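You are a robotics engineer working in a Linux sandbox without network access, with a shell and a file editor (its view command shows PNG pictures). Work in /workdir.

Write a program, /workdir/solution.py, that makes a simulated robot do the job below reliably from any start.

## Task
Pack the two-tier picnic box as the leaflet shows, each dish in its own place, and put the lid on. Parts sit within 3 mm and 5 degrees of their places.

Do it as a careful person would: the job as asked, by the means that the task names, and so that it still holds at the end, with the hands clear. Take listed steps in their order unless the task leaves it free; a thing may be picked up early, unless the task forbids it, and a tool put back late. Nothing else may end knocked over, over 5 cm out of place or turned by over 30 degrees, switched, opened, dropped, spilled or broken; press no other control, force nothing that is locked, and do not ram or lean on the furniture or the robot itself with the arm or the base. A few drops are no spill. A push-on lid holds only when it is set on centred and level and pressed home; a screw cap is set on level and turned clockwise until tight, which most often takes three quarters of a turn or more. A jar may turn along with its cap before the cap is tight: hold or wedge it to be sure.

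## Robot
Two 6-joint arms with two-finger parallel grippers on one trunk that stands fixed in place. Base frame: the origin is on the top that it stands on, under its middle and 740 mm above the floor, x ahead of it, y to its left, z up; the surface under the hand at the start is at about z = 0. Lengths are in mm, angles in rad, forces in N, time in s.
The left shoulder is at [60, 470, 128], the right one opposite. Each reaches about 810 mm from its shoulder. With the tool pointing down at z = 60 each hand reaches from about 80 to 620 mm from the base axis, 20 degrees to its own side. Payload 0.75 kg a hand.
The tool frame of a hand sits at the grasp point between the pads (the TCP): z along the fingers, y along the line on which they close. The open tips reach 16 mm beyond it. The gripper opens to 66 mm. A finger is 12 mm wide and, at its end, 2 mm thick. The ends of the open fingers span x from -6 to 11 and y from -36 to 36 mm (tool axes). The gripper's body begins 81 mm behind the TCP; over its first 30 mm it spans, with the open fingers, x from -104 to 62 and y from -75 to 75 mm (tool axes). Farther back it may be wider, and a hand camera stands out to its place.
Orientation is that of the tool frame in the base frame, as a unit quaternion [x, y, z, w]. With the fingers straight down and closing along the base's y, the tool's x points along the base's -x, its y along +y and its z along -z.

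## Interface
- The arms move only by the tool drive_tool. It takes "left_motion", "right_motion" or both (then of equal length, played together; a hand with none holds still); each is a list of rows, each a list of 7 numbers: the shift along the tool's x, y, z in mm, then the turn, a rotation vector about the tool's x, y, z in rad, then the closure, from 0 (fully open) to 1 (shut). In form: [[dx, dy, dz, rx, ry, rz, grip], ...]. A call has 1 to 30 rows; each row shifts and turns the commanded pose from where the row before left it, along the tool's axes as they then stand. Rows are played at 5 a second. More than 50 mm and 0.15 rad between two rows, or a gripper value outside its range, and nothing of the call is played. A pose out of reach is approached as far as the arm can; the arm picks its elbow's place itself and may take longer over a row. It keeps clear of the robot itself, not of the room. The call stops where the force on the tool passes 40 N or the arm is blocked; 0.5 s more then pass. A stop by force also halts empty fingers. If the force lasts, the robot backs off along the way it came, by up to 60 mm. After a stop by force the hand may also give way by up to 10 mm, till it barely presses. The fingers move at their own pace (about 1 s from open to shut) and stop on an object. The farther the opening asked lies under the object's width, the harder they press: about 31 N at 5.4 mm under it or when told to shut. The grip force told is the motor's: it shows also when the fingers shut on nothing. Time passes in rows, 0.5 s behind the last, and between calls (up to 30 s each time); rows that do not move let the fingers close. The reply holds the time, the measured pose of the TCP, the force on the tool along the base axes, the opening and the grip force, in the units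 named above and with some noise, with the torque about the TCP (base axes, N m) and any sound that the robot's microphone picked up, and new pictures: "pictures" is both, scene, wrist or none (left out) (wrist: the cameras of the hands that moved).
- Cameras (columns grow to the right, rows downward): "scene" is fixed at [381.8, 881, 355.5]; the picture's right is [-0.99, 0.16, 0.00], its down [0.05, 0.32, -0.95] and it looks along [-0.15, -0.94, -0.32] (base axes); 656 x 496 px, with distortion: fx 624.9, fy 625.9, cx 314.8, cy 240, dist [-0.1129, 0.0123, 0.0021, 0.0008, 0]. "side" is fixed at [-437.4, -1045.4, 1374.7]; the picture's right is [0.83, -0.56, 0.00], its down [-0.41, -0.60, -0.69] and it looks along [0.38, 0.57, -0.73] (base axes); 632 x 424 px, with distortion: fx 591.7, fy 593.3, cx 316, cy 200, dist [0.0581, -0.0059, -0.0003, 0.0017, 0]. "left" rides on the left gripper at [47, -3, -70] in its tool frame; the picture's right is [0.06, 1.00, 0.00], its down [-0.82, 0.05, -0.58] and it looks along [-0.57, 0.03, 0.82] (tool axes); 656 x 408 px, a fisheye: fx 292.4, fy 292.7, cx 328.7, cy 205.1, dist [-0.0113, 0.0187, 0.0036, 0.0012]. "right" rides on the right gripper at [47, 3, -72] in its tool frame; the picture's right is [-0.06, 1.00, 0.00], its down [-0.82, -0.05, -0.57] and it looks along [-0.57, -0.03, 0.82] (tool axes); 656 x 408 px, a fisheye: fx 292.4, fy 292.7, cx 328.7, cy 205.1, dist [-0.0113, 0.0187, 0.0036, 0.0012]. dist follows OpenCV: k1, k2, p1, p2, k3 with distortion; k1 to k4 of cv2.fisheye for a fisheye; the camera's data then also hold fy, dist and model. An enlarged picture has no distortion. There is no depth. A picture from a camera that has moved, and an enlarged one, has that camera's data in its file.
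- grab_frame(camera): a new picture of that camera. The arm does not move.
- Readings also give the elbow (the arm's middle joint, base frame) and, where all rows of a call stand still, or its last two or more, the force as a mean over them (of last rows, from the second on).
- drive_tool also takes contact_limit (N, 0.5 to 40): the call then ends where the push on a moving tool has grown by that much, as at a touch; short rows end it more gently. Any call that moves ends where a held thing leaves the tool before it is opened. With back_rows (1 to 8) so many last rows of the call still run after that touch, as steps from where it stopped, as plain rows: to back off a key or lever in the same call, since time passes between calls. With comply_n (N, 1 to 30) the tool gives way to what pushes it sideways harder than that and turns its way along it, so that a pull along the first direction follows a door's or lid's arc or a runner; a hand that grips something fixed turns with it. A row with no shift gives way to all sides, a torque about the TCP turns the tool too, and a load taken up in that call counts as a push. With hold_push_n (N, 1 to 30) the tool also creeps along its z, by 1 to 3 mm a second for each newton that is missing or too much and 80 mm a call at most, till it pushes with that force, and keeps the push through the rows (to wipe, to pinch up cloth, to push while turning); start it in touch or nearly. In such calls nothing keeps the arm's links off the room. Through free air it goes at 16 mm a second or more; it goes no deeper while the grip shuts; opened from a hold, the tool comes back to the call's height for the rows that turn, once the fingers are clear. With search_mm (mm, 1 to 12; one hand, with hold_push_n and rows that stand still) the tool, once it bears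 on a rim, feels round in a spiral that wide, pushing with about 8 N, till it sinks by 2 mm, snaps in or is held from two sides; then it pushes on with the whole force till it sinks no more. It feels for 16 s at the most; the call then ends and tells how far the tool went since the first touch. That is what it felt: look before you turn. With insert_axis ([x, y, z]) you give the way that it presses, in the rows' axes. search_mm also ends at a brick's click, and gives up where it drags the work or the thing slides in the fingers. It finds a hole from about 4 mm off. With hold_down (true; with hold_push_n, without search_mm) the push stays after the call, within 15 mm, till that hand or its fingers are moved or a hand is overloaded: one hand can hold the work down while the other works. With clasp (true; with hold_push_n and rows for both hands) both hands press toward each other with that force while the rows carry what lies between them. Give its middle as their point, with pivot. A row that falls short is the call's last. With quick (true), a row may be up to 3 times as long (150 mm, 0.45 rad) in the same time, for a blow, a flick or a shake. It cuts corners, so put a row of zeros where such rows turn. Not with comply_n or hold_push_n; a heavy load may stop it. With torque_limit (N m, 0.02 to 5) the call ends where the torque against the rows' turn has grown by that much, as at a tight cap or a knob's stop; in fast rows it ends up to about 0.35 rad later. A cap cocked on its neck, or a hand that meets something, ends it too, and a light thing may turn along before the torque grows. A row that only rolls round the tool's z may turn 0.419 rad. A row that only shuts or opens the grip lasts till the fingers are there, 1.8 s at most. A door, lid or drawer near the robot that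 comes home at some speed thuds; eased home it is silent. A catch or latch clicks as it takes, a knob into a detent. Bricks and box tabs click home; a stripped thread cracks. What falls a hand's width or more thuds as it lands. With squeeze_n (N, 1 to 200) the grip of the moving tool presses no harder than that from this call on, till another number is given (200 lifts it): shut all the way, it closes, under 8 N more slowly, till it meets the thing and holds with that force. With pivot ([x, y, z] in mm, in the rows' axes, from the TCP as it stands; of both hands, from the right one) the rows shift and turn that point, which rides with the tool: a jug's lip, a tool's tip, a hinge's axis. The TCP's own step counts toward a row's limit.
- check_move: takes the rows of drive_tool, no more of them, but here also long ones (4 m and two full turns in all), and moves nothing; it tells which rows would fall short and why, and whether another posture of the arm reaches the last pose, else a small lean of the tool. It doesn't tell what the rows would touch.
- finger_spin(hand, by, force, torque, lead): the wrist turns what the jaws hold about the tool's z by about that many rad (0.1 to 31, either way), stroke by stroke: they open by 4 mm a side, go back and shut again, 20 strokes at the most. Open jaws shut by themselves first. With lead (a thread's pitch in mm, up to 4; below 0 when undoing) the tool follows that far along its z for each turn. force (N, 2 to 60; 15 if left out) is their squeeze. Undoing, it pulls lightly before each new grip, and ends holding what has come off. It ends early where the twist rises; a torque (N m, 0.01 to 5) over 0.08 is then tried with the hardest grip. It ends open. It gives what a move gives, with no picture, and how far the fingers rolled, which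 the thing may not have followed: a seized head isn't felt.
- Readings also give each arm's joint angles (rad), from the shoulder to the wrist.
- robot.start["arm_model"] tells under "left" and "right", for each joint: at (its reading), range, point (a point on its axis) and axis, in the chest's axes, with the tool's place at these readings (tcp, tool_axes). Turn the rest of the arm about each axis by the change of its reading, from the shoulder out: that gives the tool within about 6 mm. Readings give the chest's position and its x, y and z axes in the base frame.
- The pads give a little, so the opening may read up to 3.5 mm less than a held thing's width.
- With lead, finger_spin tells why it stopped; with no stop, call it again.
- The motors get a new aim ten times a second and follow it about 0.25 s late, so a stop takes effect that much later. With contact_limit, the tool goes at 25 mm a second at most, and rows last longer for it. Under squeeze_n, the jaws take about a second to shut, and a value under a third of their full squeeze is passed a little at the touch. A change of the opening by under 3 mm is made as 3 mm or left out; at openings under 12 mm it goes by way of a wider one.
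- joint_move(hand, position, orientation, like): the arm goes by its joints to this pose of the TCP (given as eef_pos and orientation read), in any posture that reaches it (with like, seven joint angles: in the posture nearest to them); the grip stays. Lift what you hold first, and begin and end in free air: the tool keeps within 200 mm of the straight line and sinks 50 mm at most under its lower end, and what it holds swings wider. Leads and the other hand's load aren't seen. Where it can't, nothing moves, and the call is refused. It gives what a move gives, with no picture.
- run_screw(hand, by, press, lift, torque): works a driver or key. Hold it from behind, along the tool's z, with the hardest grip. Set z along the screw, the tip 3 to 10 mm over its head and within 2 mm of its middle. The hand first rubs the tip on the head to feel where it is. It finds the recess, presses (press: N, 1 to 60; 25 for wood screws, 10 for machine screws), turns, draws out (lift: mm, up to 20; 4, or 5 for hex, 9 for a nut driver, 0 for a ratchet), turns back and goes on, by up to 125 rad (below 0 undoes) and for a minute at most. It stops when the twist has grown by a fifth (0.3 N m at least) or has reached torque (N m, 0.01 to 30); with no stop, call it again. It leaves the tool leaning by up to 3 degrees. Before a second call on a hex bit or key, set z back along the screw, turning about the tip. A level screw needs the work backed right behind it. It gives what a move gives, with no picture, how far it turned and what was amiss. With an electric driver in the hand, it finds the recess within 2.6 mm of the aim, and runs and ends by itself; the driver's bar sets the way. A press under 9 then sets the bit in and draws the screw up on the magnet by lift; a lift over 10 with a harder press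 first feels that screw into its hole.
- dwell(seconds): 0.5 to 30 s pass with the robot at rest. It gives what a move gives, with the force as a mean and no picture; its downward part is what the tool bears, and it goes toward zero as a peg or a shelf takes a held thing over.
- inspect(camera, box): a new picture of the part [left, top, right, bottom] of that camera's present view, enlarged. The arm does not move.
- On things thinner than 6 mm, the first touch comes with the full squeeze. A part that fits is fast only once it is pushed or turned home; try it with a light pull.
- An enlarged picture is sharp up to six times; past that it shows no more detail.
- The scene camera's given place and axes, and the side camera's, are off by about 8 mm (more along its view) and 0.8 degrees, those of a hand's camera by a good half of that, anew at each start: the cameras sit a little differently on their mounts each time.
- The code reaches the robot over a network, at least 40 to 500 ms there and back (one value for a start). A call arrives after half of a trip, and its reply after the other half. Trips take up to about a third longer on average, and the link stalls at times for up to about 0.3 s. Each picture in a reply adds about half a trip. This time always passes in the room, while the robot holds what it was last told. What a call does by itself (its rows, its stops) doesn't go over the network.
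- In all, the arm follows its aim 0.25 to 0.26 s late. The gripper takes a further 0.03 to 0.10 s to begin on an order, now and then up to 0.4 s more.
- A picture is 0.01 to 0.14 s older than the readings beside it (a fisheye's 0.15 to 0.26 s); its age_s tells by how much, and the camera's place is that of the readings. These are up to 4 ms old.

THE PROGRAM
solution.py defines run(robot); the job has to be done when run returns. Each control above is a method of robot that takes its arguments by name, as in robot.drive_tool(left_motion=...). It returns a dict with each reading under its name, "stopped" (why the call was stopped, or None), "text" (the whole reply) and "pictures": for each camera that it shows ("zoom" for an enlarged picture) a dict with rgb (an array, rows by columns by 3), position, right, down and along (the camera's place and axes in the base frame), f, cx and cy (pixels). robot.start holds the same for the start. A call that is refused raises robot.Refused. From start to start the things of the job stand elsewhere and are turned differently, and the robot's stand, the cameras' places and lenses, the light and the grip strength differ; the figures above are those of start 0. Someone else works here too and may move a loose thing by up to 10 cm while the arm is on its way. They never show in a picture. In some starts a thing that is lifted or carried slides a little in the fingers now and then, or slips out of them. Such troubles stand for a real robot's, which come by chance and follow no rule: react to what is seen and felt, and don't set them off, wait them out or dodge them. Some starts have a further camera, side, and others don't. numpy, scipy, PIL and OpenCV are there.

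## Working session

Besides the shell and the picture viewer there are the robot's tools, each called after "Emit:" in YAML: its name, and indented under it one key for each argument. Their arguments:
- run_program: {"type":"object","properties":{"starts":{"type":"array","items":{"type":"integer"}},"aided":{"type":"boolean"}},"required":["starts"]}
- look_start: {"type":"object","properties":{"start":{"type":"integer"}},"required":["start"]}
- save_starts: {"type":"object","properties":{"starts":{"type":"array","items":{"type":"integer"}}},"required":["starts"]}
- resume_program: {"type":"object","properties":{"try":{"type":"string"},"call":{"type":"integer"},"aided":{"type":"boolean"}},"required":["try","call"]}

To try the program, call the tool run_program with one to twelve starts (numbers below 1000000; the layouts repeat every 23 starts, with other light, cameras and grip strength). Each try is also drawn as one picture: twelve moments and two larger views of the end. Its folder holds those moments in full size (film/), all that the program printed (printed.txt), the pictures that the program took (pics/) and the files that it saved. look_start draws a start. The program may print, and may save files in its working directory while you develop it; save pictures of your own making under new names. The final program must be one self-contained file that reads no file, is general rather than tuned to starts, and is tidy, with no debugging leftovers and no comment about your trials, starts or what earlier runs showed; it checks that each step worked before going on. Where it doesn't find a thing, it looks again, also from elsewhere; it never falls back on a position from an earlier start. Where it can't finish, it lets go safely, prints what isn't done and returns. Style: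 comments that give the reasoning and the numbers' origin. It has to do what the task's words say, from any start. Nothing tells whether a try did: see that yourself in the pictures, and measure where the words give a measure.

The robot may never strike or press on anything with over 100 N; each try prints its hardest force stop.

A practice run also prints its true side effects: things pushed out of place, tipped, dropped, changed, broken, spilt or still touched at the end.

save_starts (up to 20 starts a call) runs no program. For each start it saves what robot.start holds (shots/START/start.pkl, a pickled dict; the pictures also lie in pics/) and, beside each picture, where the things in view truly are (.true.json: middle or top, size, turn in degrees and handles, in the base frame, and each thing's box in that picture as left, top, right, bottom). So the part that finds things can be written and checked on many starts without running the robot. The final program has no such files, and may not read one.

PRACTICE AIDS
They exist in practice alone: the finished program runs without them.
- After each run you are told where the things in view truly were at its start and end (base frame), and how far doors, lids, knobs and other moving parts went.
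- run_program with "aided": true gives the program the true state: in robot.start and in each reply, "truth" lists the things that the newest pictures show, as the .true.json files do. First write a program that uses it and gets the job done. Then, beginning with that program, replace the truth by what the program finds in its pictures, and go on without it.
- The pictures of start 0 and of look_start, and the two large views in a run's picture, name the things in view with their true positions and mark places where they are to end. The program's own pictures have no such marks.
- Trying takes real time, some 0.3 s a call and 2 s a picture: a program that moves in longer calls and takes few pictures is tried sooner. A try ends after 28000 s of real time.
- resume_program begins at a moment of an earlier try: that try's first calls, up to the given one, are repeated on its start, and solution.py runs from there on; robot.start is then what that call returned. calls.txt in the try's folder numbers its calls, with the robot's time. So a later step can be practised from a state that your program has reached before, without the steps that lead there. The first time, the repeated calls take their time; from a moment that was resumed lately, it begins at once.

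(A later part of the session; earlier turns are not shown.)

Emit:
run_program:
  starts: [32,33,34,35,36,60,44,47,51,61,62,64]
  aided: true

```text
start 32: the program ran to its end; ended at 1441 s after 700 calls; force stops 0; side effects: none; picture: runs/036_start32/film.png
truly, at the start (base frame, mm): red tier middle [385.0, -223.0, 29.0], turned -89.0 degrees; black lid middle [121.0, 227.0, 21.0], turned -90.0 degrees; long gold divider middle [167.0, 12.0, 25.0], turned -91.0 degrees; short gold divider middle [207.0, 12.0, 25.0], turned -91.0 degrees; green divider middle [127.0, 13.0, 25.0], turned -91.0 degrees; black bean cup middle [256.0, -153.0, 17.0], turned 89.0 degrees; green bean cup middle [101.0, -247.0, 17.0], turned 68.0 degrees; potato salad cup middle [208.0, -276.0, 17.0], turned 119.0 degrees; carrot salad cup middle [90.0, -331.0, 17.0], turned 86.0 degrees; rice barrel middle [333.0, 237.0, 19.0], turned -75.0 degrees; rice barrel middle [319.0, 311.0, 19.0], turned -82.0 degrees; rice barrel middle [304.0, 385.0, 19.0], turned -77.0 degrees; sushi roll middle [415.0, 232.0, 18.0], turned 101.0 degrees; sushi roll middle [402.0, 295.0, 18.0], turned 171.0 degrees; sushi roll middle [390.0, 358.0, 18.0], turned -119.0 degrees; sushi roll middle [377.0, 421.0, 18.0], turned -49.0 degrees
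truly, at the end (base frame, mm): red tier middle [339.0, 0.0, 75.0], turned -90.0 degrees; black lid middle [121.0, 227.0, 21.0], turned -90.0 degrees; long gold divider middle [339.0, 0.0, 24.0], turned -90.0 degrees; short gold divider middle [339.0, 0.0, 24.0], turned 180.0 degrees; green divider middle [154.0, 3.0, 18.0], turned -115.0 degrees; black bean cup middle [303.0, 49.0, 22.0], turned 66.0 degrees; green bean cup middle [301.0, -47.0, 22.0], turned 23.0 degrees; potato salad cup middle [379.0, 48.0, 22.0], turned 97.0 degrees; carrot salad cup middle [378.0, -47.0, 22.0], turned 19.0 degrees; rice barrel middle [333.0, 237.0, 19.0], turned -75.0 degrees; rice barrel middle [319.0, 311.0, 19.0], turned -82.0 degrees; rice barrel middle [304.0, 385.0, 19.0], turned -77.0 degrees; sushi roll middle [415.0, 232.0, 18.0], turned 101.0 degrees; sushi roll middle [402.0, 295.0, 18.0], turned 171.0 degrees; sushi roll middle [390.0, 358.0, 18.0], turned -119.0 degrees; sushi roll middle [377.0, 421.0, 18.0], turned -49.0 degrees
green divider: the right arm was stopped: stopped in row 6 (right hand): the held thing left the tool; the commanded pose is now the measured one
green divider: the right arm was stopped: stopped in row 7 (right hand): the held thing left the tool; the commanded pose is now the measured one
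green divider: it is not to be seen
green divider: it is not to be seen
green divider: it is not to be seen
green divider: it is not to be seen
green divider: it is not to be seen
green divider: it is not to be seen
green divider: it is not to be seen
green divider: it is not to be seen
Not done: the green divider is not in its place. Still to pack: rice barrel, rice barrel, rice barrel, sushi roll, sushi roll, sushi roll, sushi roll, lid, green divider.

start 33: the program ran to its end; ended at 1035 s after 530 calls; force stops 0; side effects: none; picture: runs/036_start33/film.png
truly, at the start (base frame, mm): red tier middle [351.0, -260.0, 29.0], turned -109.0 degrees; black lid middle [81.0, 236.0, 21.0], turned -88.0 degrees; long gold divider middle [143.0, 11.0, 25.0], turned -77.0 degrees; short gold divider middle [182.0, 20.0, 25.0], turned -77.0 degrees; green divider middle [104.0, 3.0, 25.0], turned -77.0 degrees; black bean cup middle [180.0, -157.0, 17.0], turned 72.0 degrees; green bean cup middle [87.0, -213.0, 17.0], turned 61.0 degrees; potato salad cup middle [192.0, -286.0, 17.0], turned 100.0 degrees; carrot salad cup middle [98.0, -303.0, 17.0], turned 129.0 degrees; rice barrel middle [310.0, 238.0, 19.0], turned -89.0 degrees; rice barrel middle [314.0, 313.0, 19.0], turned -96.0 degrees; rice barrel middle [318.0, 388.0, 19.0], turned -91.0 degrees; sushi roll middle [388.0, 213.0, 18.0], turned 87.0 degrees; sushi roll middle [392.0, 277.0, 18.0], turned 157.0 degrees; sushi roll middle [395.0, 341.0, 18.0], turned -133.0 degrees; sushi roll middle [398.0, 405.0, 18.0], turned -63.0 degrees
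truly, at the end (base frame, mm): red tier middle [339.0, 2.0, 75.0], turned -90.0 degrees; black lid middle [339.0, 2.0, 119.0], turned -90.0 degrees; long gold divider middle [339.0, 1.0, 24.0], turned -90.0 degrees; short gold divider middle [339.0, 1.0, 24.0], turned 180.0 degrees; green divider middle [339.0, 2.0, 76.0], turned -90.0 degrees; black bean cup middle [302.0, 49.0, 22.0], turned 12.0 degrees; green bean cup middle [303.0, -46.0, 22.0], turned 8.0 degrees; potato salad cup middle [378.0, 48.0, 22.0], turned 106.0 degrees; carrot salad cup middle [377.0, -46.0, 22.0], turned 62.0 degrees; rice barrel middle [300.0, -56.0, 72.0], turned -90.0 degrees; rice barrel middle [300.0, 2.0, 72.0], turned -90.0 degrees; rice barrel middle [303.0, 61.0, 72.0], turned -90.0 degrees; sushi roll middle [377.0, -65.0, 71.0], turned -161.0 degrees; sushi roll middle [376.0, -20.0, 71.0], turned 171.0 degrees; sushi roll middle [377.0, 24.0, 71.0], turned -171.0 degrees; sushi roll middle [377.0, 68.0, 71.0], turned -147.0 degrees
The box is packed and its lid is on.

start 34: the program ran to its end; ended at 1174 s after 629 calls; force stops 0; side effects: none; picture: runs/036_start34/film.png
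truly, at the start (base frame, mm): red tier middle [338.0, -257.0, 29.0], turned -82.0 degrees; black lid middle [113.0, 223.0, 21.0], turned -80.0 degrees; long gold divider middle [153.0, -13.0, 25.0], turned -88.0 degrees; short gold divider middle [193.0, -12.0, 25.0], turned -88.0 degrees; green divider middle [113.0, -14.0, 25.0], turned -88.0 degrees; black bean cup middle [199.0, -157.0, 17.0], turned 82.0 degrees; green bean cup middle [152.0, -314.0, 17.0], turned 93.0 degrees; potato salad cup middle [118.0, -228.0, 17.0], turned 85.0 degrees; carrot salad cup middle [308.0, -412.0, 17.0], turned 105.0 degrees; rice barrel middle [308.0, 225.0, 19.0], turned -91.0 degrees; rice barrel middle [315.0, 299.0, 19.0], turned -98.0 degrees; rice barrel middle [322.0, 374.0, 19.0], turned -93.0 degrees; sushi roll middle [385.0, 197.0, 18.0], turned 85.0 degrees; sushi roll middle [391.0, 260.0, 18.0], turned 155.0 degrees; sushi roll middle [397.0, 324.0, 18.0], turned -135.0 degrees; sushi roll middle [403.0, 388.0, 18.0], turned -65.0 degrees
truly, at the end (base frame, mm): red tier middle [338.0, 2.0, 75.0], turned -90.0 degrees; black lid middle [339.0, 2.0, 119.0], turned -90.0 degrees; long gold divider middle [339.0, 2.0, 24.0], turned -90.0 degrees; short gold divider middle [338.0, 2.0, 24.0], turned 180.0 degrees; green divider middle [338.0, 3.0, 76.0], turned -90.0 degrees; black bean cup middle [302.0, 50.0, 22.0], turned 67.0 degrees; green bean cup middle [302.0, -45.0, 22.0], turned 63.0 degrees; potato salad cup middle [377.0, 49.0, 22.0], turned 41.0 degrees; carrot salad cup middle [375.0, -46.0, 22.0], turned 23.0 degrees; rice barrel middle [299.0, -56.0, 72.0], turned -90.0 degrees; rice barrel middle [300.0, 2.0, 72.0], turned -91.0 degrees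; rice barrel middle [300.0, 61.0, 72.0], turned -90.0 degrees; sushi roll middle [375.0, -64.0, 71.0], turned -172.0 degrees; sushi roll middle [376.0, -19.0, 71.0], turned 161.0 degrees; sushi roll middle [376.0, 26.0, 71.0], turned -173.0 degrees; sushi roll middle [375.0, 69.0, 71.0], turned -135.0 degrees
lid: the left arm was stopped: stopped in row 6 (left hand): the held thing left the tool; the commanded pose is now the measured one
The box is packed and its lid is on.

start 35: the program ran to its end; ended at 857 s after 502 calls; force stops 0; side effects: none; picture: runs/036_start35/film.png
truly, at the start (base frame, mm): red tier middle [381.0, -266.0, 29.0], turned -98.0 degrees; black lid middle [121.0, 240.0, 21.0], turned -84.0 degrees; long gold divider middle [162.0, 20.0, 25.0], turned -93.0 degrees; short gold divider middle [202.0, 17.0, 25.0], turned -93.0 degrees; green divider middle [122.0, 22.0, 25.0], turned -93.0 degrees; black bean cup middle [140.0, -164.0, 17.0], turned 67.0 degrees; green bean cup middle [117.0, -330.0, 17.0], turned 59.0 degrees; potato salad cup middle [236.0, -186.0, 17.0], turned 114.0 degrees; carrot salad cup middle [202.0, -367.0, 17.0], turned 72.0 degrees; rice barrel middle [300.0, 238.0, 19.0], turned -95.0 degrees; rice barrel middle [312.0, 312.0, 19.0], turned -102.0 degrees; rice barrel middle [323.0, 386.0, 19.0], turned -97.0 degrees; sushi roll middle [375.0, 205.0, 18.0], turned 81.0 degrees; sushi roll middle [385.0, 268.0, 18.0], turned 151.0 degrees; sushi roll middle [395.0, 332.0, 18.0], turned -139.0 degrees; sushi roll middle [405.0, 395.0, 18.0], turned -69.0 degrees
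truly, at the end (base frame, mm): red tier middle [339.0, 0.0, 75.0], turned -90.0 degrees; black lid middle [339.0, -1.0, 120.0], turned -90.0 degrees; long gold divider middle [339.0, 0.0, 24.0], turned -90.0 degrees; short gold divider middle [339.0, 0.0, 24.0], turned -180.0 degrees; green divider middle [339.0, 0.0, 76.0], turned -90.0 degrees; black bean cup middle [302.0, 48.0, 22.0], turned 0.0 degrees; green bean cup middle [303.0, -48.0, 22.0], turned -1.0 degrees; potato salad cup middle [376.0, 48.0, 22.0], turned 77.0 degrees; carrot salad cup middle [377.0, -47.0, 22.0], turned 42.0 degrees; rice barrel middle [300.0, -59.0, 72.0], turned -90.0 degrees; rice barrel middle [299.0, -1.0, 72.0], turned -90.0 degrees; rice barrel middle [299.0, 58.0, 72.0], turned -90.0 degrees; sushi roll middle [376.0, -66.0, 71.0], turned -172.0 degrees; sushi roll middle [377.0, -22.0, 71.0], turned 130.0 degrees; sushi roll middle [377.0, 21.0, 71.0], turned -168.0 degrees; sushi roll middle [376.0, 67.0, 71.0], turned -143.0 degrees
sushi roll: it is not where it was
The box is packed and its lid is on.

start 36: the program ran to its end; ended at 1096 s after 566 calls; force stops 0; side effects: none; picture: runs/036_start36/film.png
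truly, at the start (base frame, mm): red tier middle [354.0, -263.0, 29.0], turned -104.0 degrees; black lid middle [139.0, 250.0, 21.0], turned -96.0 degrees; long gold divider middle [152.0, 9.0, 25.0], turned -70.0 degrees; short gold divider middle [189.0, 22.0, 25.0], turned -70.0 degrees; green divider middle [114.0, -4.0, 25.0], turned -70.0 degrees; black bean cup middle [200.0, -150.0, 17.0], turned 69.0 degrees; green bean cup middle [105.0, -221.0, 17.0], turned 81.0 degrees; potato salad cup middle [185.0, -255.0, 17.0], turned 65.0 degrees; carrot salad cup middle [136.0, -351.0, 17.0], turned 109.0 degrees; rice barrel middle [295.0, 188.0, 19.0], turned -87.0 degrees; rice barrel middle [295.0, 263.0, 19.0], turned -94.0 degrees; rice barrel middle [296.0, 338.0, 19.0], turned -89.0 degrees; sushi roll middle [373.0, 166.0, 18.0], turned 89.0 degrees; sushi roll middle [374.0, 230.0, 18.0], turned 159.0 degrees; sushi roll middle [375.0, 294.0, 18.0], turned -131.0 degrees; sushi roll middle [375.0, 358.0, 18.0], turned -61.0 degrees
truly, at the end (base frame, mm): red tier middle [340.0, 0.0, 75.0], turned -90.0 degrees; black lid middle [340.0, 1.0, 120.0], turned -90.0 degrees; long gold divider middle [339.0, 1.0, 24.0], turned -90.0 degrees; short gold divider middle [339.0, 1.0, 24.0], turned 180.0 degrees; green divider middle [340.0, 1.0, 76.0], turned -90.0 degrees; black bean cup middle [303.0, 49.0, 22.0], turned 41.0 degrees; green bean cup middle [303.0, -46.0, 22.0], turned 25.0 degrees; potato salad cup middle [378.0, 47.0, 22.0], turned 39.0 degrees; carrot salad cup middle [376.0, -47.0, 22.0], turned 57.0 degrees; rice barrel middle [302.0, -57.0, 72.0], turned -90.0 degrees; rice barrel middle [301.0, 1.0, 72.0], turned -90.0 degrees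; rice barrel middle [301.0, 60.0, 72.0], turned -90.0 degrees; sushi roll middle [378.0, -68.0, 71.0], turned -152.0 degrees; sushi roll middle [377.0, -21.0, 71.0], turned 174.0 degrees; sushi roll middle [378.0, 23.0, 71.0], turned -129.0 degrees; sushi roll middle [376.0, 67.0, 71.0], turned -129.0 degrees
black bean cup: it is not where it was
The box is packed and its lid is on.

start 60: the program ran to its end; ended at 1146 s after 567 calls; force stops 0; side effects: none; picture: runs/036_start60/film.png
truly, at the start (base frame, mm): red tier middle [357.0, -244.0, 29.0], turned -88.0 degrees; black lid middle [169.0, 258.0, 21.0], turned -89.0 degrees; long gold divider middle [127.0, 6.0, 25.0], turned -99.0 degrees; short gold divider middle [166.0, 0.0, 25.0], turned -99.0 degrees; green divider middle [87.0, 12.0, 25.0], turned -99.0 degrees; black bean cup middle [125.0, -139.0, 17.0], turned 61.0 degrees; green bean cup middle [93.0, -308.0, 17.0], turned 112.0 degrees; potato salad cup middle [211.0, -276.0, 17.0], turned 89.0 degrees; carrot salad cup middle [219.0, -363.0, 17.0], turned 99.0 degrees; rice barrel middle [333.0, 217.0, 19.0], turned -83.0 degrees; rice barrel middle [329.0, 292.0, 19.0], turned -90.0 degrees; rice barrel middle [325.0, 367.0, 19.0], turned -85.0 degrees; sushi roll middle [413.0, 201.0, 18.0], turned 93.0 degrees; sushi roll middle [409.0, 264.0, 18.0], turned 163.0 degrees; sushi roll middle [406.0, 328.0, 18.0], turned -127.0 degrees; sushi roll middle [403.0, 392.0, 18.0], turned -57.0 degrees
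truly, at the end (base frame, mm): red tier middle [340.0, 1.0, 75.0], turned -90.0 degrees; black lid middle [340.0, 1.0, 119.0], turned -90.0 degrees; long gold divider middle [339.0, 2.0, 24.0], turned -90.0 degrees; short gold divider middle [339.0, 2.0, 24.0], turned 180.0 degrees; green divider middle [340.0, 1.0, 76.0], turned -90.0 degrees; black bean cup middle [303.0, 49.0, 22.0], turned -14.0 degrees; green bean cup middle [302.0, -46.0, 22.0], turned 66.0 degrees; potato salad cup middle [377.0, 51.0, 22.0], turned 73.0 degrees; carrot salad cup middle [376.0, -46.0, 22.0], turned 77.0 degrees; rice barrel middle [301.0, -58.0, 72.0], turned -90.0 degrees; rice barrel middle [302.0, 0.0, 72.0], turned -91.0 degrees; rice barrel middle [302.0, 60.0, 72.0], turned -90.0 degrees; sushi roll middle [378.0, -66.0, 71.0], turned -149.0 degrees; sushi roll middle [378.0, -21.0, 71.0], turned 170.0 degrees; sushi roll middle [377.0, 23.0, 71.0], turned -135.0 degrees; sushi roll middle [379.0, 68.0, 71.0], turned -133.0 degrees
potato salad cup: it is not where it was
red tier: the right arm was stopped: stopped in row 7 (right hand): the held thing left the tool; the commanded pose is now the measured one
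The box is packed and its lid is on.

start 44: the program ran to its end; ended at 981 s after 589 calls; force stops 0; side effects: none; picture: runs/036_start44/film.png
truly, at the start (base frame, mm): red tier middle [366.0, -284.0, 29.0], turned -95.0 degrees; black lid middle [129.0, 218.0, 21.0], turned -91.0 degrees; long gold divider middle [132.0, 3.0, 25.0], turned -97.0 degrees; short gold divider middle [172.0, -2.0, 25.0], turned -97.0 degrees; green divider middle [92.0, 8.0, 25.0], turned -97.0 degrees; black bean cup middle [199.0, -154.0, 17.0], turned 91.0 degrees; green bean cup middle [213.0, -325.0, 17.0], turned 77.0 degrees; potato salad cup middle [172.0, -250.0, 17.0], turned 95.0 degrees; carrot salad cup middle [207.0, -434.0, 17.0], turned 104.0 degrees; rice barrel middle [349.0, 204.0, 19.0], turned -86.0 degrees; rice barrel middle [349.0, 279.0, 19.0], turned -93.0 degrees; rice barrel middle [349.0, 354.0, 19.0], turned -88.0 degrees; sushi roll middle [428.0, 183.0, 18.0], turned 90.0 degrees; sushi roll middle [428.0, 247.0, 18.0], turned 160.0 degrees; sushi roll middle [428.0, 311.0, 18.0], turned -130.0 degrees; sushi roll middle [428.0, 375.0, 18.0], turned -60.0 degrees
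truly, at the end (base frame, mm): red tier middle [340.0, 1.0, 75.0], turned -90.0 degrees; black lid middle [340.0, 0.0, 120.0], turned -90.0 degrees; long gold divider middle [340.0, 1.0, 24.0], turned -90.0 degrees; short gold divider middle [339.0, 1.0, 24.0], turned 180.0 degrees; green divider middle [340.0, 1.0, 76.0], turned -90.0 degrees; black bean cup middle [304.0, 49.0, 22.0], turned 47.0 degrees; green bean cup middle [301.0, -45.0, 22.0], turned 86.0 degrees; potato salad cup middle [379.0, 49.0, 22.0], turned 35.0 degrees; carrot salad cup middle [379.0, -46.0, 22.0], turned 98.0 degrees; rice barrel middle [301.0, -59.0, 72.0], turned -90.0 degrees; rice barrel middle [301.0, 0.0, 72.0], turned -90.0 degrees; rice barrel middle [301.0, 59.0, 72.0], turned -90.0 degrees; sushi roll middle [376.0, -65.0, 71.0], turned -171.0 degrees; sushi roll middle [378.0, -22.0, 71.0], turned 175.0 degrees; sushi roll middle [378.0, 23.0, 71.0], turned -164.0 degrees; sushi roll middle [377.0, 68.0, 71.0], turned -136.0 degrees
lid: it is not where it was
The box is packed and its lid is on.

start 47: the program ran to its end; ended at 1064 s after 644 calls; force stops 0; side effects: none; picture: runs/036_start47/film.png
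truly, at the start (base frame, mm): red tier middle [371.0, -274.0, 29.0], turned -79.0 degrees; black lid middle [67.0, 245.0, 21.0], turned -91.0 degrees; long gold divider middle [162.0, 37.0, 25.0], turned -77.0 degrees; short gold divider middle [201.0, 46.0, 25.0], turned -77.0 degrees; green divider middle [123.0, 28.0, 25.0], turned -77.0 degrees; black bean cup middle [206.0, -164.0, 17.0], turned 85.0 degrees; green bean cup middle [125.0, -272.0, 17.0], turned 71.0 degrees; potato salad cup middle [93.0, -124.0, 17.0], turned 115.0 degrees; carrot salad cup middle [210.0, -316.0, 17.0], turned 114.0 degrees; rice barrel middle [300.0, 196.0, 19.0], turned -94.0 degrees; rice barrel middle [311.0, 270.0, 19.0], turned -101.0 degrees; rice barrel middle [322.0, 345.0, 19.0], turned -96.0 degrees; sushi roll middle [376.0, 164.0, 18.0], turned 82.0 degrees; sushi roll middle [385.0, 227.0, 18.0], turned 152.0 degrees; sushi roll middle [394.0, 291.0, 18.0], turned -138.0 degrees; sushi roll middle [403.0, 354.0, 18.0], turned -68.0 degrees
truly, at the end (base frame, mm): red tier middle [338.0, 0.0, 75.0], turned -91.0 degrees; black lid middle [337.0, 1.0, 119.0], turned -91.0 degrees; long gold divider middle [338.0, 1.0, 24.0], turned -91.0 degrees; short gold divider middle [338.0, 1.0, 24.0], turned 179.0 degrees; green divider middle [338.0, 1.0, 76.0], turned -91.0 degrees; black bean cup middle [302.0, 50.0, 22.0], turned 32.0 degrees; green bean cup middle [301.0, -45.0, 22.0], turned 22.0 degrees; potato salad cup middle [377.0, 47.0, 22.0], turned 54.0 degrees; carrot salad cup middle [375.0, -47.0, 22.0], turned 68.0 degrees; rice barrel middle [298.0, -59.0, 72.0], turned -91.0 degrees; rice barrel middle [298.0, 2.0, 72.0], turned -91.0 degrees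; rice barrel middle [300.0, 60.0, 72.0], turned -91.0 degrees; sushi roll middle [375.0, -66.0, 71.0], turned -153.0 degrees; sushi roll middle [374.0, -22.0, 71.0], turned 172.0 degrees; sushi roll middle [375.0, 23.0, 71.0], turned -169.0 degrees; sushi roll middle [376.0, 66.0, 71.0], turned -144.0 degrees
The box is packed and its lid is on.

start 51: the program ran to its end; ended at 1098 s after 526 calls; force stops 0; side effects: none; picture: runs/036_start51/film.png
truly, at the start (base frame, mm): red tier middle [349.0, -257.0, 29.0], turned -75.0 degrees; black lid middle [122.0, 248.0, 21.0], turned -99.0 degrees; long gold divider middle [175.0, 25.0, 25.0], turned -97.0 degrees; short gold divider middle [215.0, 20.0, 25.0], turned -97.0 degrees; green divider middle [136.0, 30.0, 25.0], turned -97.0 degrees; black bean cup middle [136.0, -159.0, 17.0], turned 122.0 degrees; green bean cup middle [107.0, -275.0, 17.0], turned 62.0 degrees; potato salad cup middle [184.0, -282.0, 17.0], turned 90.0 degrees; carrot salad cup middle [248.0, -457.0, 17.0], turned 64.0 degrees; rice barrel middle [306.0, 248.0, 19.0], turned -92.0 degrees; rice barrel middle [314.0, 322.0, 19.0], turned -99.0 degrees; rice barrel middle [322.0, 397.0, 19.0], turned -94.0 degrees; sushi roll middle [382.0, 218.0, 18.0], turned 84.0 degrees; sushi roll middle [389.0, 281.0, 18.0], turned 154.0 degrees; sushi roll middle [396.0, 345.0, 18.0], turned -136.0 degrees; sushi roll middle [403.0, 409.0, 18.0], turned -66.0 degrees
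truly, at the end (base frame, mm): red tier middle [340.0, 2.0, 75.0], turned -90.0 degrees; black lid middle [340.0, 1.0, 119.0], turned -90.0 degrees; long gold divider middle [340.0, 1.0, 24.0], turned -90.0 degrees; short gold divider middle [339.0, 1.0, 24.0], turned 180.0 degrees; green divider middle [340.0, 2.0, 76.0], turned -90.0 degrees; black bean cup middle [303.0, 48.0, 22.0], turned 54.0 degrees; green bean cup middle [303.0, -45.0, 22.0], turned 17.0 degrees; potato salad cup middle [378.0, 48.0, 22.0], turned 88.0 degrees; carrot salad cup middle [376.0, -47.0, 22.0], turned 64.0 degrees; rice barrel middle [300.0, -57.0, 72.0], turned -90.0 degrees; rice barrel middle [301.0, 1.0, 72.0], turned -91.0 degrees; rice barrel middle [302.0, 60.0, 72.0], turned -90.0 degrees; sushi roll middle [378.0, -65.0, 71.0], turned -159.0 degrees; sushi roll middle [377.0, -20.0, 71.0], turned 131.0 degrees; sushi roll middle [377.0, 23.0, 71.0], turned -174.0 degrees; sushi roll middle [378.0, 68.0, 71.0], turned -153.0 degrees
The box is packed and its lid is on.

start 61: the program ran to its end; ended at 1088 s after 592 calls; force stops 0; side effects: none; picture: runs/036_start61/film.png
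truly, at the start (base frame, mm): red tier middle [350.0, -242.0, 29.0], turned -94.0 degrees; black lid middle [97.0, 243.0, 21.0], turned -74.0 degrees; long gold divider middle [184.0, -3.0, 25.0], turned -84.0 degrees; short gold divider middle [223.0, 1.0, 25.0], turned -84.0 degrees; green divider middle [144.0, -7.0, 25.0], turned -84.0 degrees; black bean cup middle [147.0, -163.0, 17.0], turned 121.0 degrees; green bean cup middle [129.0, -253.0, 17.0], turned 97.0 degrees; potato salad cup middle [213.0, -289.0, 17.0], turned 70.0 degrees; carrot salad cup middle [263.0, -460.0, 17.0], turned 53.0 degrees; rice barrel middle [333.0, 244.0, 19.0], turned -91.0 degrees; rice barrel middle [339.0, 319.0, 19.0], turned -98.0 degrees; rice barrel middle [345.0, 394.0, 19.0], turned -93.0 degrees; sushi roll middle [410.0, 217.0, 18.0], turned 85.0 degrees; sushi roll middle [415.0, 281.0, 18.0], turned 155.0 degrees; sushi roll middle [421.0, 344.0, 18.0], turned -135.0 degrees; sushi roll middle [426.0, 408.0, 18.0], turned -65.0 degrees
truly, at the end (base frame, mm): red tier middle [340.0, 2.0, 75.0], turned -90.0 degrees; black lid middle [341.0, 1.0, 119.0], turned -90.0 degrees; long gold divider middle [340.0, 2.0, 24.0], turned -90.0 degrees; short gold divider middle [339.0, 2.0, 24.0], turned 180.0 degrees; green divider middle [340.0, 2.0, 76.0], turned -90.0 degrees; black bean cup middle [304.0, 49.0, 22.0], turned 53.0 degrees; green bean cup middle [304.0, -47.0, 22.0], turned 51.0 degrees; potato salad cup middle [378.0, 49.0, 22.0], turned 78.0 degrees; rice barrel middle [301.0, -57.0, 72.0], turned -90.0 degrees; rice barrel middle [301.0, 1.0, 72.0], turned -91.0 degrees; rice barrel middle [302.0, 61.0, 72.0], turned -90.0 degrees; sushi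 roll middle [377.0, -64.0, 71.0], turned -171.0 degrees; sushi roll middle [377.0, -20.0, 71.0], turned 124.0 degrees; sushi roll middle [377.0, 25.0, 71.0], turned -173.0 degrees; sushi roll middle [379.0, 70.0, 71.0], turned -150.0 degrees; steel rice tray middle [376.0, 316.0, 6.0], turned -95.0 degrees
rice barrel: it is not where it was
The box is packed and its lid is on.

start 62: the program ran to its end; ended at 1039 s after 583 calls; force stops 0; side effects: none; picture: runs/036_start62/film.png
truly, at the start (base frame, mm): red tier middle [348.0, -269.0, 29.0], turned -99.0 degrees; black lid middle [143.0, 249.0, 21.0], turned -67.0 degrees; long gold divider middle [176.0, -2.0, 25.0], turned -82.0 degrees; short gold divider middle [215.0, 4.0, 25.0], turned -82.0 degrees; green divider middle [136.0, -8.0, 25.0], turned -82.0 degrees; black bean cup middle [143.0, -156.0, 17.0], turned 73.0 degrees; green bean cup middle [169.0, -318.0, 17.0], turned 117.0 degrees; potato salad cup middle [200.0, -242.0, 17.0], turned 90.0 degrees; carrot salad cup middle [299.0, -440.0, 17.0], turned 78.0 degrees; rice barrel middle [338.0, 240.0, 19.0], turned -84.0 degrees; rice barrel middle [336.0, 315.0, 19.0], turned -91.0 degrees; rice barrel middle [333.0, 390.0, 19.0], turned -86.0 degrees; sushi roll middle [418.0, 222.0, 18.0], turned 92.0 degrees; sushi roll middle [416.0, 286.0, 18.0], turned 162.0 degrees; sushi roll middle [414.0, 350.0, 18.0], turned -128.0 degrees; sushi roll middle [411.0, 414.0, 18.0], turned -58.0 degrees
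truly, at the end (base frame, mm): red tier middle [340.0, 0.0, 75.0], turned -90.0 degrees; black lid middle [340.0, -1.0, 119.0], turned -90.0 degrees; long gold divider middle [340.0, 0.0, 24.0], turned -90.0 degrees; short gold divider middle [339.0, 1.0, 24.0], turned 180.0 degrees; green divider middle [340.0, -1.0, 76.0], turned -90.0 degrees; black bean cup middle [302.0, 49.0, 22.0], turned 5.0 degrees; green bean cup middle [304.0, -47.0, 22.0], turned 95.0 degrees; potato salad cup middle [378.0, 48.0, 22.0], turned 54.0 degrees; carrot salad cup middle [377.0, -47.0, 22.0], turned 71.0 degrees; rice barrel middle [302.0, -60.0, 72.0], turned -90.0 degrees; rice barrel middle [302.0, -2.0, 72.0], turned -90.0 degrees; rice barrel middle [302.0, 57.0, 72.0], turned -90.0 degrees; sushi roll middle [378.0, -66.0, 71.0], turned -152.0 degrees; sushi roll middle [379.0, -23.0, 71.0], turned 169.0 degrees; sushi roll middle [377.0, 23.0, 71.0], turned -166.0 degrees; sushi roll middle [378.0, 66.0, 71.0], turned -136.0 degrees
rice barrel: it is not where it was
The box is packed and its lid is on.

start 64: the program ran to its end; ended at 1111 s after 601 calls; force stops 0; side effects: none; picture: runs/036_start64/film.png
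truly, at the start (base frame, mm): red tier middle [354.0, -281.0, 29.0], turned -77.0 degrees; black lid middle [120.0, 229.0, 21.0], turned -89.0 degrees; long gold divider middle [170.0, -20.0, 25.0], turned -80.0 degrees; short gold divider middle [209.0, -13.0, 25.0], turned -80.0 degrees; green divider middle [131.0, -27.0, 25.0], turned -80.0 degrees; black bean cup middle [149.0, -169.0, 17.0], turned 85.0 degrees; green bean cup middle [109.0, -259.0, 17.0], turned 123.0 degrees; potato salad cup middle [211.0, -257.0, 17.0], turned 88.0 degrees; carrot salad cup middle [268.0, -469.0, 17.0], turned 112.0 degrees; rice barrel middle [322.0, 223.0, 19.0], turned -92.0 degrees; rice barrel middle [329.0, 297.0, 19.0], turned -99.0 degrees; rice barrel middle [337.0, 372.0, 19.0], turned -94.0 degrees; sushi roll middle [398.0, 194.0, 18.0], turned 84.0 degrees; sushi roll middle [405.0, 257.0, 18.0], turned 154.0 degrees; sushi roll middle [411.0, 321.0, 18.0], turned -136.0 degrees; sushi roll middle [418.0, 385.0, 18.0], turned -66.0 degrees
truly, at the end (base frame, mm): red tier middle [341.0, 1.0, 75.0], turned -90.0 degrees; black lid middle [340.0, 2.0, 119.0], turned -90.0 degrees; long gold divider middle [340.0, 1.0, 24.0], turned -90.0 degrees; short gold divider middle [339.0, 1.0, 24.0], turned 180.0 degrees; green divider middle [341.0, 2.0, 76.0], turned -90.0 degrees; black bean cup middle [303.0, 50.0, 22.0], turned 17.0 degrees; green bean cup middle [303.0, -46.0, 22.0], turned 80.0 degrees; potato salad cup middle [378.0, 49.0, 22.0], turned 61.0 degrees; carrot salad cup middle [376.0, -47.0, 22.0], turned 127.0 degrees; rice barrel middle [303.0, -57.0, 72.0], turned -90.0 degrees; rice barrel middle [303.0, 1.0, 72.0], turned -90.0 degrees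; rice barrel middle [301.0, 59.0, 72.0], turned -90.0 degrees; sushi roll middle [379.0, -65.0, 71.0], turned -160.0 degrees; sushi roll middle [378.0, -19.0, 71.0], turned 168.0 degrees; sushi roll middle [377.0, 24.0, 71.0], turned -174.0 degrees; sushi roll middle [378.0, 67.0, 71.0], turned -140.0 degrees
red tier: the right arm was stopped: stopped in row 7 (right hand): the held thing left the tool; the commanded pose is now the measured one
sushi roll: the right arm was stopped: stopped in row 3 (right hand): the held thing left the tool; the commanded pose is now the measured one
The box is packed and its lid is on.
```

```bash
cd /workdir && python3 dev/sum.py 036 2>&1 | cut -c1-1100
```

```text
== runs/036_start32
calibrated [345.9 -0.1 -1.6] 14 2.4
pwww(-0,0.2,0.6) LGD73; pwww(0,-0.4,0.3) SGD103; p(-0.6,1.5,0.3)p PSC126; p(0.1,0.8,0.3) CSC148; p(-1.3,2.1,-0.2)p(-1.3,1.6,0.3)p(-0.7,1.4,-0.1) BBC196; p(-0.9,1.5,0.2)p(-0.4,-0.5,0) GBC229; pppp C241; pwww(0.2,-0.5,0.2) RT265; p !277:the right arm was stopped: stopped in row 6 (right h! p !299:the right arm was stopped: stopped in row 7 (right h!  !363:it is not to be seen!  !411:it is not to be seen!  !459:it is not to be seen!  !507:it is not to be seen!  !555:it is not to be seen!  !603:it is not to be seen!  !651:it is not to be seen!  !699:it is not to be seen! 
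box [339.   0.] -90;0.0 0.0 2.5 1.6 2.1 0.7 0.0 193.9 301.4 244.9 189.3 305.1 262.3 220.0 178.5 329.6 | barrel yaw [-75, -82, -77] tilts [90]
  tilted 299 green divider [154.0, 3.0, 18.0] 90
== runs/036_start33
calibrated [347.9 -0.9 -1.6] 14 2.0
pwww(-0,0.4,0.5) LGD82; pwww(0,-0.8,0.2) SGD112; p(0.3,1,0.4) PSC134; p(-0.2,0.4,0.1) CSC153; p(-0,-0,-0) BBC177; p(-2.9,1.8,0.1)p(0.1,1,0.2) GBC211; pppp C223; pwwww(0.1,-0.8,0) RT247; pwww(0,-0.1,0.2) GD278; p(-0.5,0.4,-0.1)p(-1,0.1,-0.1) RB316; p(-1.2,-0.1,-0.2) RB336; p(-2.2,-0.3,0.1)p(1.4,1.1,-0.7) RB370; p(-0.8,-0.4,-0.1)p(0.4,0.8,0.2) SR407; p(-0.3,-0.5,0.2) SR426; p(-0.5,-0.1,0.3) SR446; p(1.3,0.2,0.3) SR464; pppppppppp C504; pwww(-1.3,-1.1,-0.9) L528; 
box [339.   1.] -90;0.0 0.0 1.6 0.7 0.7 1.6 1.0 0.0 1.5 1.5 1.8 1.1 0.5 0.5 0.5 0.0 | barrel yaw [-90, -90, -90] tilts []
== runs/036_start34
calibrated [335.8 3.7 -1.6] 14 2.3
pwww(-0,0.1,0.8) LGD72; pwww(-0,-0.1,-0.1) SGD105; p(-0.1,0.5,0.3) PSC125; p(-0.3,-0.7,-0) CSC143; p(-1.4,2.3,-0)p(-0.3,1,-0.3) BBC177; p(-1.1,0.8,0.1) GBC194; pppp C206; pwww(0.6,0.1,-0.3) RT228; pwww(-0,0.6,-0.1) GD258; p(-0.6,0.1,-0.2)p(-1.3,-0.7,0.6)p RB303; p(-0.4,-0.6,-0.3) RB321; p(0.5,1.8,-0.1)p(-0.2,2.5,0)p(-0.5,1.1,-0.4) RB372; p(0.3,1.2,0.6)p(-0,0,0.5) SR412; p(-0.8,0.6,0.3) SR434; p(-1.3,0.5,0.3) SR452; p(-1.8,0.9,0.1)p SR477; pppppppppp(-2.2,-0.1,1.4)p(-1,-1.2,0.4)pppppppppp C585; p !594:the left arm was stopped: stopped in row 6 (left han! pwww(-1.2,0,-0.8) L627; 
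box [338.5   2. ] -90;0.5 0.5 1.1 1.1 1.1 1.1 0.5 1.0 1.5 0.5 1.1 0.5 1.1 2.1 1.1 1.0 | barrel yaw [-90, -91, -90] tilts []
== runs/036_start35
calibrated [339.2 -1.8 -1.6] 14 1.8
pwww(-0,-0,1.1) LGD75; pwww(0,-0.9,0.1) SGD104; p(-0.7,-0.1,0.2) PSC122; p(0.2,0.3,0.2) CSC142; p(-0.5,0.6,-0.3) BBC159; p(0.2,1.4,0.3) GBC177; pppp C189; pwww(-0,-0.2,0.1) RT217; pwww(-0,0.6,0.5) GD247; p(-1.1,0.3,-0.1)p(-1.3,-1,-0.5)p RB295; p(-1,-0.4,-0.7) RB316; p(-1.4,0.4,0.4) RB333; p !336:it is not where it was! p(0.6,-0.7,0.4)p(0.1,-0.2,0.6) SR382; p(0.6,0.2,0.4) SR402; p(1.2,0.3,0.6) SR418; p(-0.6,-0.6,0.2) SR435; pppppppppp C475; pwww(-0.3,-0.9,-0.3) L500; 
box [339.   0.] -90;0.0 0.0 0.7 0.7 0.7 1.6 0.0 0.0 1.8 2.7 2.5 0.5 0.5 1.1 1.1 1.4 | barrel yaw [-90, -90, -90] tilts []
== runs/036_start36
calibrated [336.5 2.9 -1.6] 14 2.5
pwww(-0,-0.2,1) LGD73; pwww(0,-0.2,-0.2) SGD107; p(0.9,0.8,0.4) PSC127; p(-0.4,-0.7,0.2) CSC150; p !153:it is not where it was! p(-1.2,3.2,-0.2)p(-0.7,1.5,-0.3) BBC199; p(-0.6,0.7,0.2) GBC225; pppp C237; pwww(0.3,-0.5,-0.5) RT265; pwww(0,0.5,0.3) GD295; p(-0.3,2.3,-0.1)p(0.2,0.3,-0.2) RB337; p(-0.5,0.2,-0.4) RB357; p(-0.8,1.2,-0.4) RB378; p(-0.8,-0.1,0.1)p(1.9,0.3,-0)p SR420; p(-0.2,0,0.2) SR438; p(2.1,-0.5,-0.1)p(-0.9,0.6,0.5) SR474; p(0.9,-1.3,0.4)p SR495; pppppppppp C535; pwwww(0,-0.1,-0.2) L564; 
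box [339.   1.] -90;0.0 0.0 2.1 0.7 1.6 1.6 1.4 1.0 1.1 1.8 2.5 2.1 1.1 1.1 1.8 1.4 | barrel yaw [-90, -90, -90] tilts []
  tilted 172 black bean cup [306.0, 44.0, 84.0] 9
== runs/036_start44
calibrated [345.4 3.9 -1.6] 14 2.4
pwwwwww(-0,0.4,0.8) LGD92; pwww(0,-0,0.6) SGD121; p(-0.5,1.5,0.6)p PSC150; p(-1.9,0.5,0.2)p(-0.4,1.7,-0.2) CSC191; p(-0.7,1.6,-0.1)p BBC214; p(-0.8,-0.8,0.3) GBC233; pppp C245; pwww(0.5,0.2,0) RT272; pwwuw(-0,0.4,0.6) GD308; p(-0.5,-0.2,-0.1)p(-0.1,-1.6,-0.3)p RB353; p(-0.6,-0.6,-0.1) RB375; p(-0.2,-0.3,-0.6) RB395; p(0.4,-0.6,0.2)p(-1.1,-1.2,0.6)p SR434; p(-2.3,-0.3,0.8)p(0.6,0.8,0.6) SR470; pu(-0.5,0.5,0.3) SR494; p(-0.4,-0.4,-0.3) SR513; pppppppppp C553; p !556:it is not where it was! pwww(-0.8,-0.2,0.1) L587; 
box [339.5   1. ] -90;0.5 0.5 2.1 2.1 2.1 1.8 0.5 0.0 2.5 1.8 1.5 1.5 1.1 0.5 1.1 1.4 | barrel yaw [-90, -90, -90] tilts [1]
== runs/036_start47
calibrated [339. -2.7 -1.6] 14 1.9
pwwwwww(-0,0.4,0.4) LGD88; pwww(-0,-0.5,-0.2) SGD119; p(0.9,1.2,0.2)p PSC143; p(0.3,0.3,0.1) CSC167; p(0.3,2.8,-0.2)p(-0.7,0.8,-0.1) BBC203; p(-0.7,0.9,0.1) GBC223; pppp C235; pwwww(-1.4,-0.4,0.1) RT265; pwww(-0,0.5,-0.1) GD296; p(-0.7,-0.2,-0)p(0.1,-1.9,0.2)p(-1.3,-1.8,-0.3)p(-0.8,-2.1,-0.3)p RB369; p(-1,0.8,-0.1) RB393; p(-1.2,0.7,0.8) RB414; p(-1.1,-0.8,0.2)pu(0.2,0.9,0.5) SR464; p(0.2,-0.3,0.1) SR480; p(-0.6,-0,0.1) SR500; p(1.3,-0.7,-0.2) SR519; pp(-0.9,-1.9,0.5)pppppppppppppppppp C614; pwww(-1.8,-1.3,-1.3) L642; 
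box [338.   1.] -91;0.0 0.0 1.1 0.4 1.1 1.6 1.0 1.0 2.2 2.8 2.0 0.9 1.3 1.9 0.9 1.4 | barrel yaw [-91, -91, -91] tilts []
== runs/036_start51
calibrated [336.7 1.2 -1.6] 14 1.9
pwww(-0,0.4,0.8) LGD79; pwww(0,-0.4,0.4) SGD110; p(-2.7,1.2,0.2)p(0.9,0.5,0.2) PSC147; p(1,-1.3,0)p CSC168; p(1,0.7,-0.2) BBC189; p(-0.6,1.1,0.3) GBC208; pppp C220; pwwwww(0.1,0.2,-0.1) RT247; pwww(-0,0.6,0) GD277; p(-0.9,-0.6,-0.1)p(-1.3,-0.9,0.2)p RB319; p(-1.3,-0.6,-0.1) RB341; p(-0.3,0.2,-0.6) RB362; p(-0.2,-0.3,0.2)p(0.5,0.7,0.8) SR401; p(-0.4,-0.3,0.1) SR420; p(0.5,-0.2,0.2) SR439; p(-0.4,-0.4,0.2) SR457; pppppppppp C497; pwww(-0.9,-0.2,-1.1) L524; 
box [339.5   1. ] -90;0.5 0.5 1.1 1.1 1.1 1.8 1.1 0.0 2.7 1.8 0.5 1.1 0.5 1.1 0.5 1.0 | barrel yaw [-90, -91, -90] tilts []
== runs/036_start60
calibrated [337.3 2. -1.6] 14 1.7
pwww(-0,-0.2,0.9) LGD79; pwww(-0,-1.2,-0.1) SGD110; p !114:it is not where it was! p(-1.9,-0.2,0.2)p PSC144; p(-1.3,1.4,0.3)p(0.2,-0.7,0.2) CSC183; p(0.2,1.1,-0.2) BBC200; p(-0.8,1.8,0.3)p(0.2,0.1,-0.2) GBC234; pppp C246; p !255:the right arm was stopped: stopped in row 7 (right h! pwwww(-0.7,0.6,0.2) RT293; pwww(-0,1.4,-0.4) GD331; p(-0.8,1.3,-0.6)p(-0.6,-0.5,0.2) RB371; p(-0.4,-0.8,-0.1) RB390; p(0.2,1.1,-0.2) RB410; p(0.1,-0.9,-0)p(0.4,0.7,1) SR448; p(-0.1,0.3,0.2) SR469; p(0.3,-0.6,0.1) SR484; p(0.6,0.6,-0.4) SR500; pppppppppp C540; pwwww(-0.7,0.4,-0.6) L565; 
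box [339.   2.] -90;0.0 0.0 1.6 0.7 1.6 0.7 1.4 0.0 1.8 1.1 1.1 1.1 0.5 0.5 1.8 0.0 | barrel yaw [-90, -91, -90] tilts []
== runs/036_start61
calibrated [346. 0. -1.6] 14 2.0
pwww(-0,-0.3,0.9) LGD76; pwww(0,-0.1,0.2) SGD105; p(-0.3,0.8,0.4) PSC126; p(0.3,0.1,0.2) CSC145; p(-0.1,1.4,-0.1) BBC164; p(0.7,1.4,0.2)p GBC188; pppp C200; pwww(1.1,-0.3,-0.3) RT228; pwww(0,0.8,-0.4) GD258; p !262:it is not where it was! pu(1.1,-0.2,-0.3)pu(-1.6,-0.3,0.4)p RB319; p(-0.8,-0.4,0) RB343; p(-0.5,1.6,-0.2)p RB363; p(0.2,1.3,0)p(-0,0.1,0.1) SR407; p(-0.5,-0.5,0.3) SR431; p(-1.2,-0.5,0.6) SR448; p(2.3,-0.1,-0.2)p SR469; pppppppppp(-2,1.1,0.5)ppppppppppp C567; pwww(-0.6,0.1,-0.4) L590; 
box [339.5   2. ] -90;0.5 0.5 1.1 1.5 2.1 2.5 0.5 0.0 1.8 1.8 1.1 0.5 0.5 1.1 2.5 1.4 | barrel yaw [-90, -91, -90] tilts []
== runs/036_start62
calibrated [331.7 2.6 -1.6] 13 2.3
pwww(-0,0,0.9) LGD82; pwww(0,0.3,-0.1) SGD112; p(0.1,2,0)p(-0.4,0.8,0.3) PSC148; p(0.1,-0.5,0.1) CSC166; p(1.4,1.4,-0.1)p(-0.5,-0,-0.1) BBC203; p(0.1,1.2,0.3) GBC221; pppp C233; pwww(0.7,-0.5,-0.1) RT258; pwww(-0,0,0.5) GD289; p(0.3,0.2,-0.5)p(-1,-1.5,0.3)p(-0.2,-2.1,0)p RB347; p !351:it is not where it was! p(-0.3,-1.8,-0.7)p RB379; p(-0.3,-0.5,-0.5) RB397; p(-0.3,-1.6,0.3)p(2.2,0.3,0.7)p(-0.1,-0.2,1.8) SR453; p(0.5,1.1,0.3) SR473; p(-0.9,-0.5,-0.2) SR494; p(1.7,0.2,-0.3)p SR517; pppppppppp C557; pwww(-1,-0.4,-1) L581; 
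box [339.5   0.5] -90;0.7 0.7 1.0 0.0 1.0 2.0 0.7 1.0 2.1 2.1 1.1 0.5 1.8 1.1 0.5 1.0 | barrel yaw [-90, -90, -90] tilts []
== runs/036_start64
calibrated [331.2 0.6 -1.6] 14 2.6
pwww(-0,0.6,0.6) LGD78; pwww(-0,-1.3,-0.1) SGD109; p(-0,0.7,0.4) PSC130; p(0.4,-1,0.2) CSC147; p(-1,0.9,-0.1) BBC167; p(-0.5,0.5,0.2) GBC186; pppp C198; p !207:the right arm was stopped: stopped in row 7 (right h! pwwww(-0.2,0.4,-0.4) RT245; pwww(-0,0.2,0.5) GD278; p(-0.7,-1.5,-0.4)p(0.4,-0.2,-0.1) RB319; p(0.9,-0.3,-0.3) RB335; p(-0.3,2.5,-0.5)p(-1.1,-0.1,-0.1) RB368; p(-0.1,0.4,0.3)pu !400:the right arm was stopped: stopped in row 3 (right h! p(2.5,-0.2,0)p(-0,0.8,1) SR439; p(-1,0.6,0) SR465; p(-0.2,-0.5,-0.2) SR491; p(4.1,1.1,-0.4)p(1.9,0,-0)p SR532; pppppppppp C572; pwww(-1.6,-0.8,-1) L599; 
box [339.5   1. ] -90;0.5 0.5 1.1 1.1 1.8 1.1 1.5 1.0 0.5 0.5 2.5 0.5 2.1 1.8 0.5 1.4 | barrel yaw [-90, -90, -90] tilts []
```

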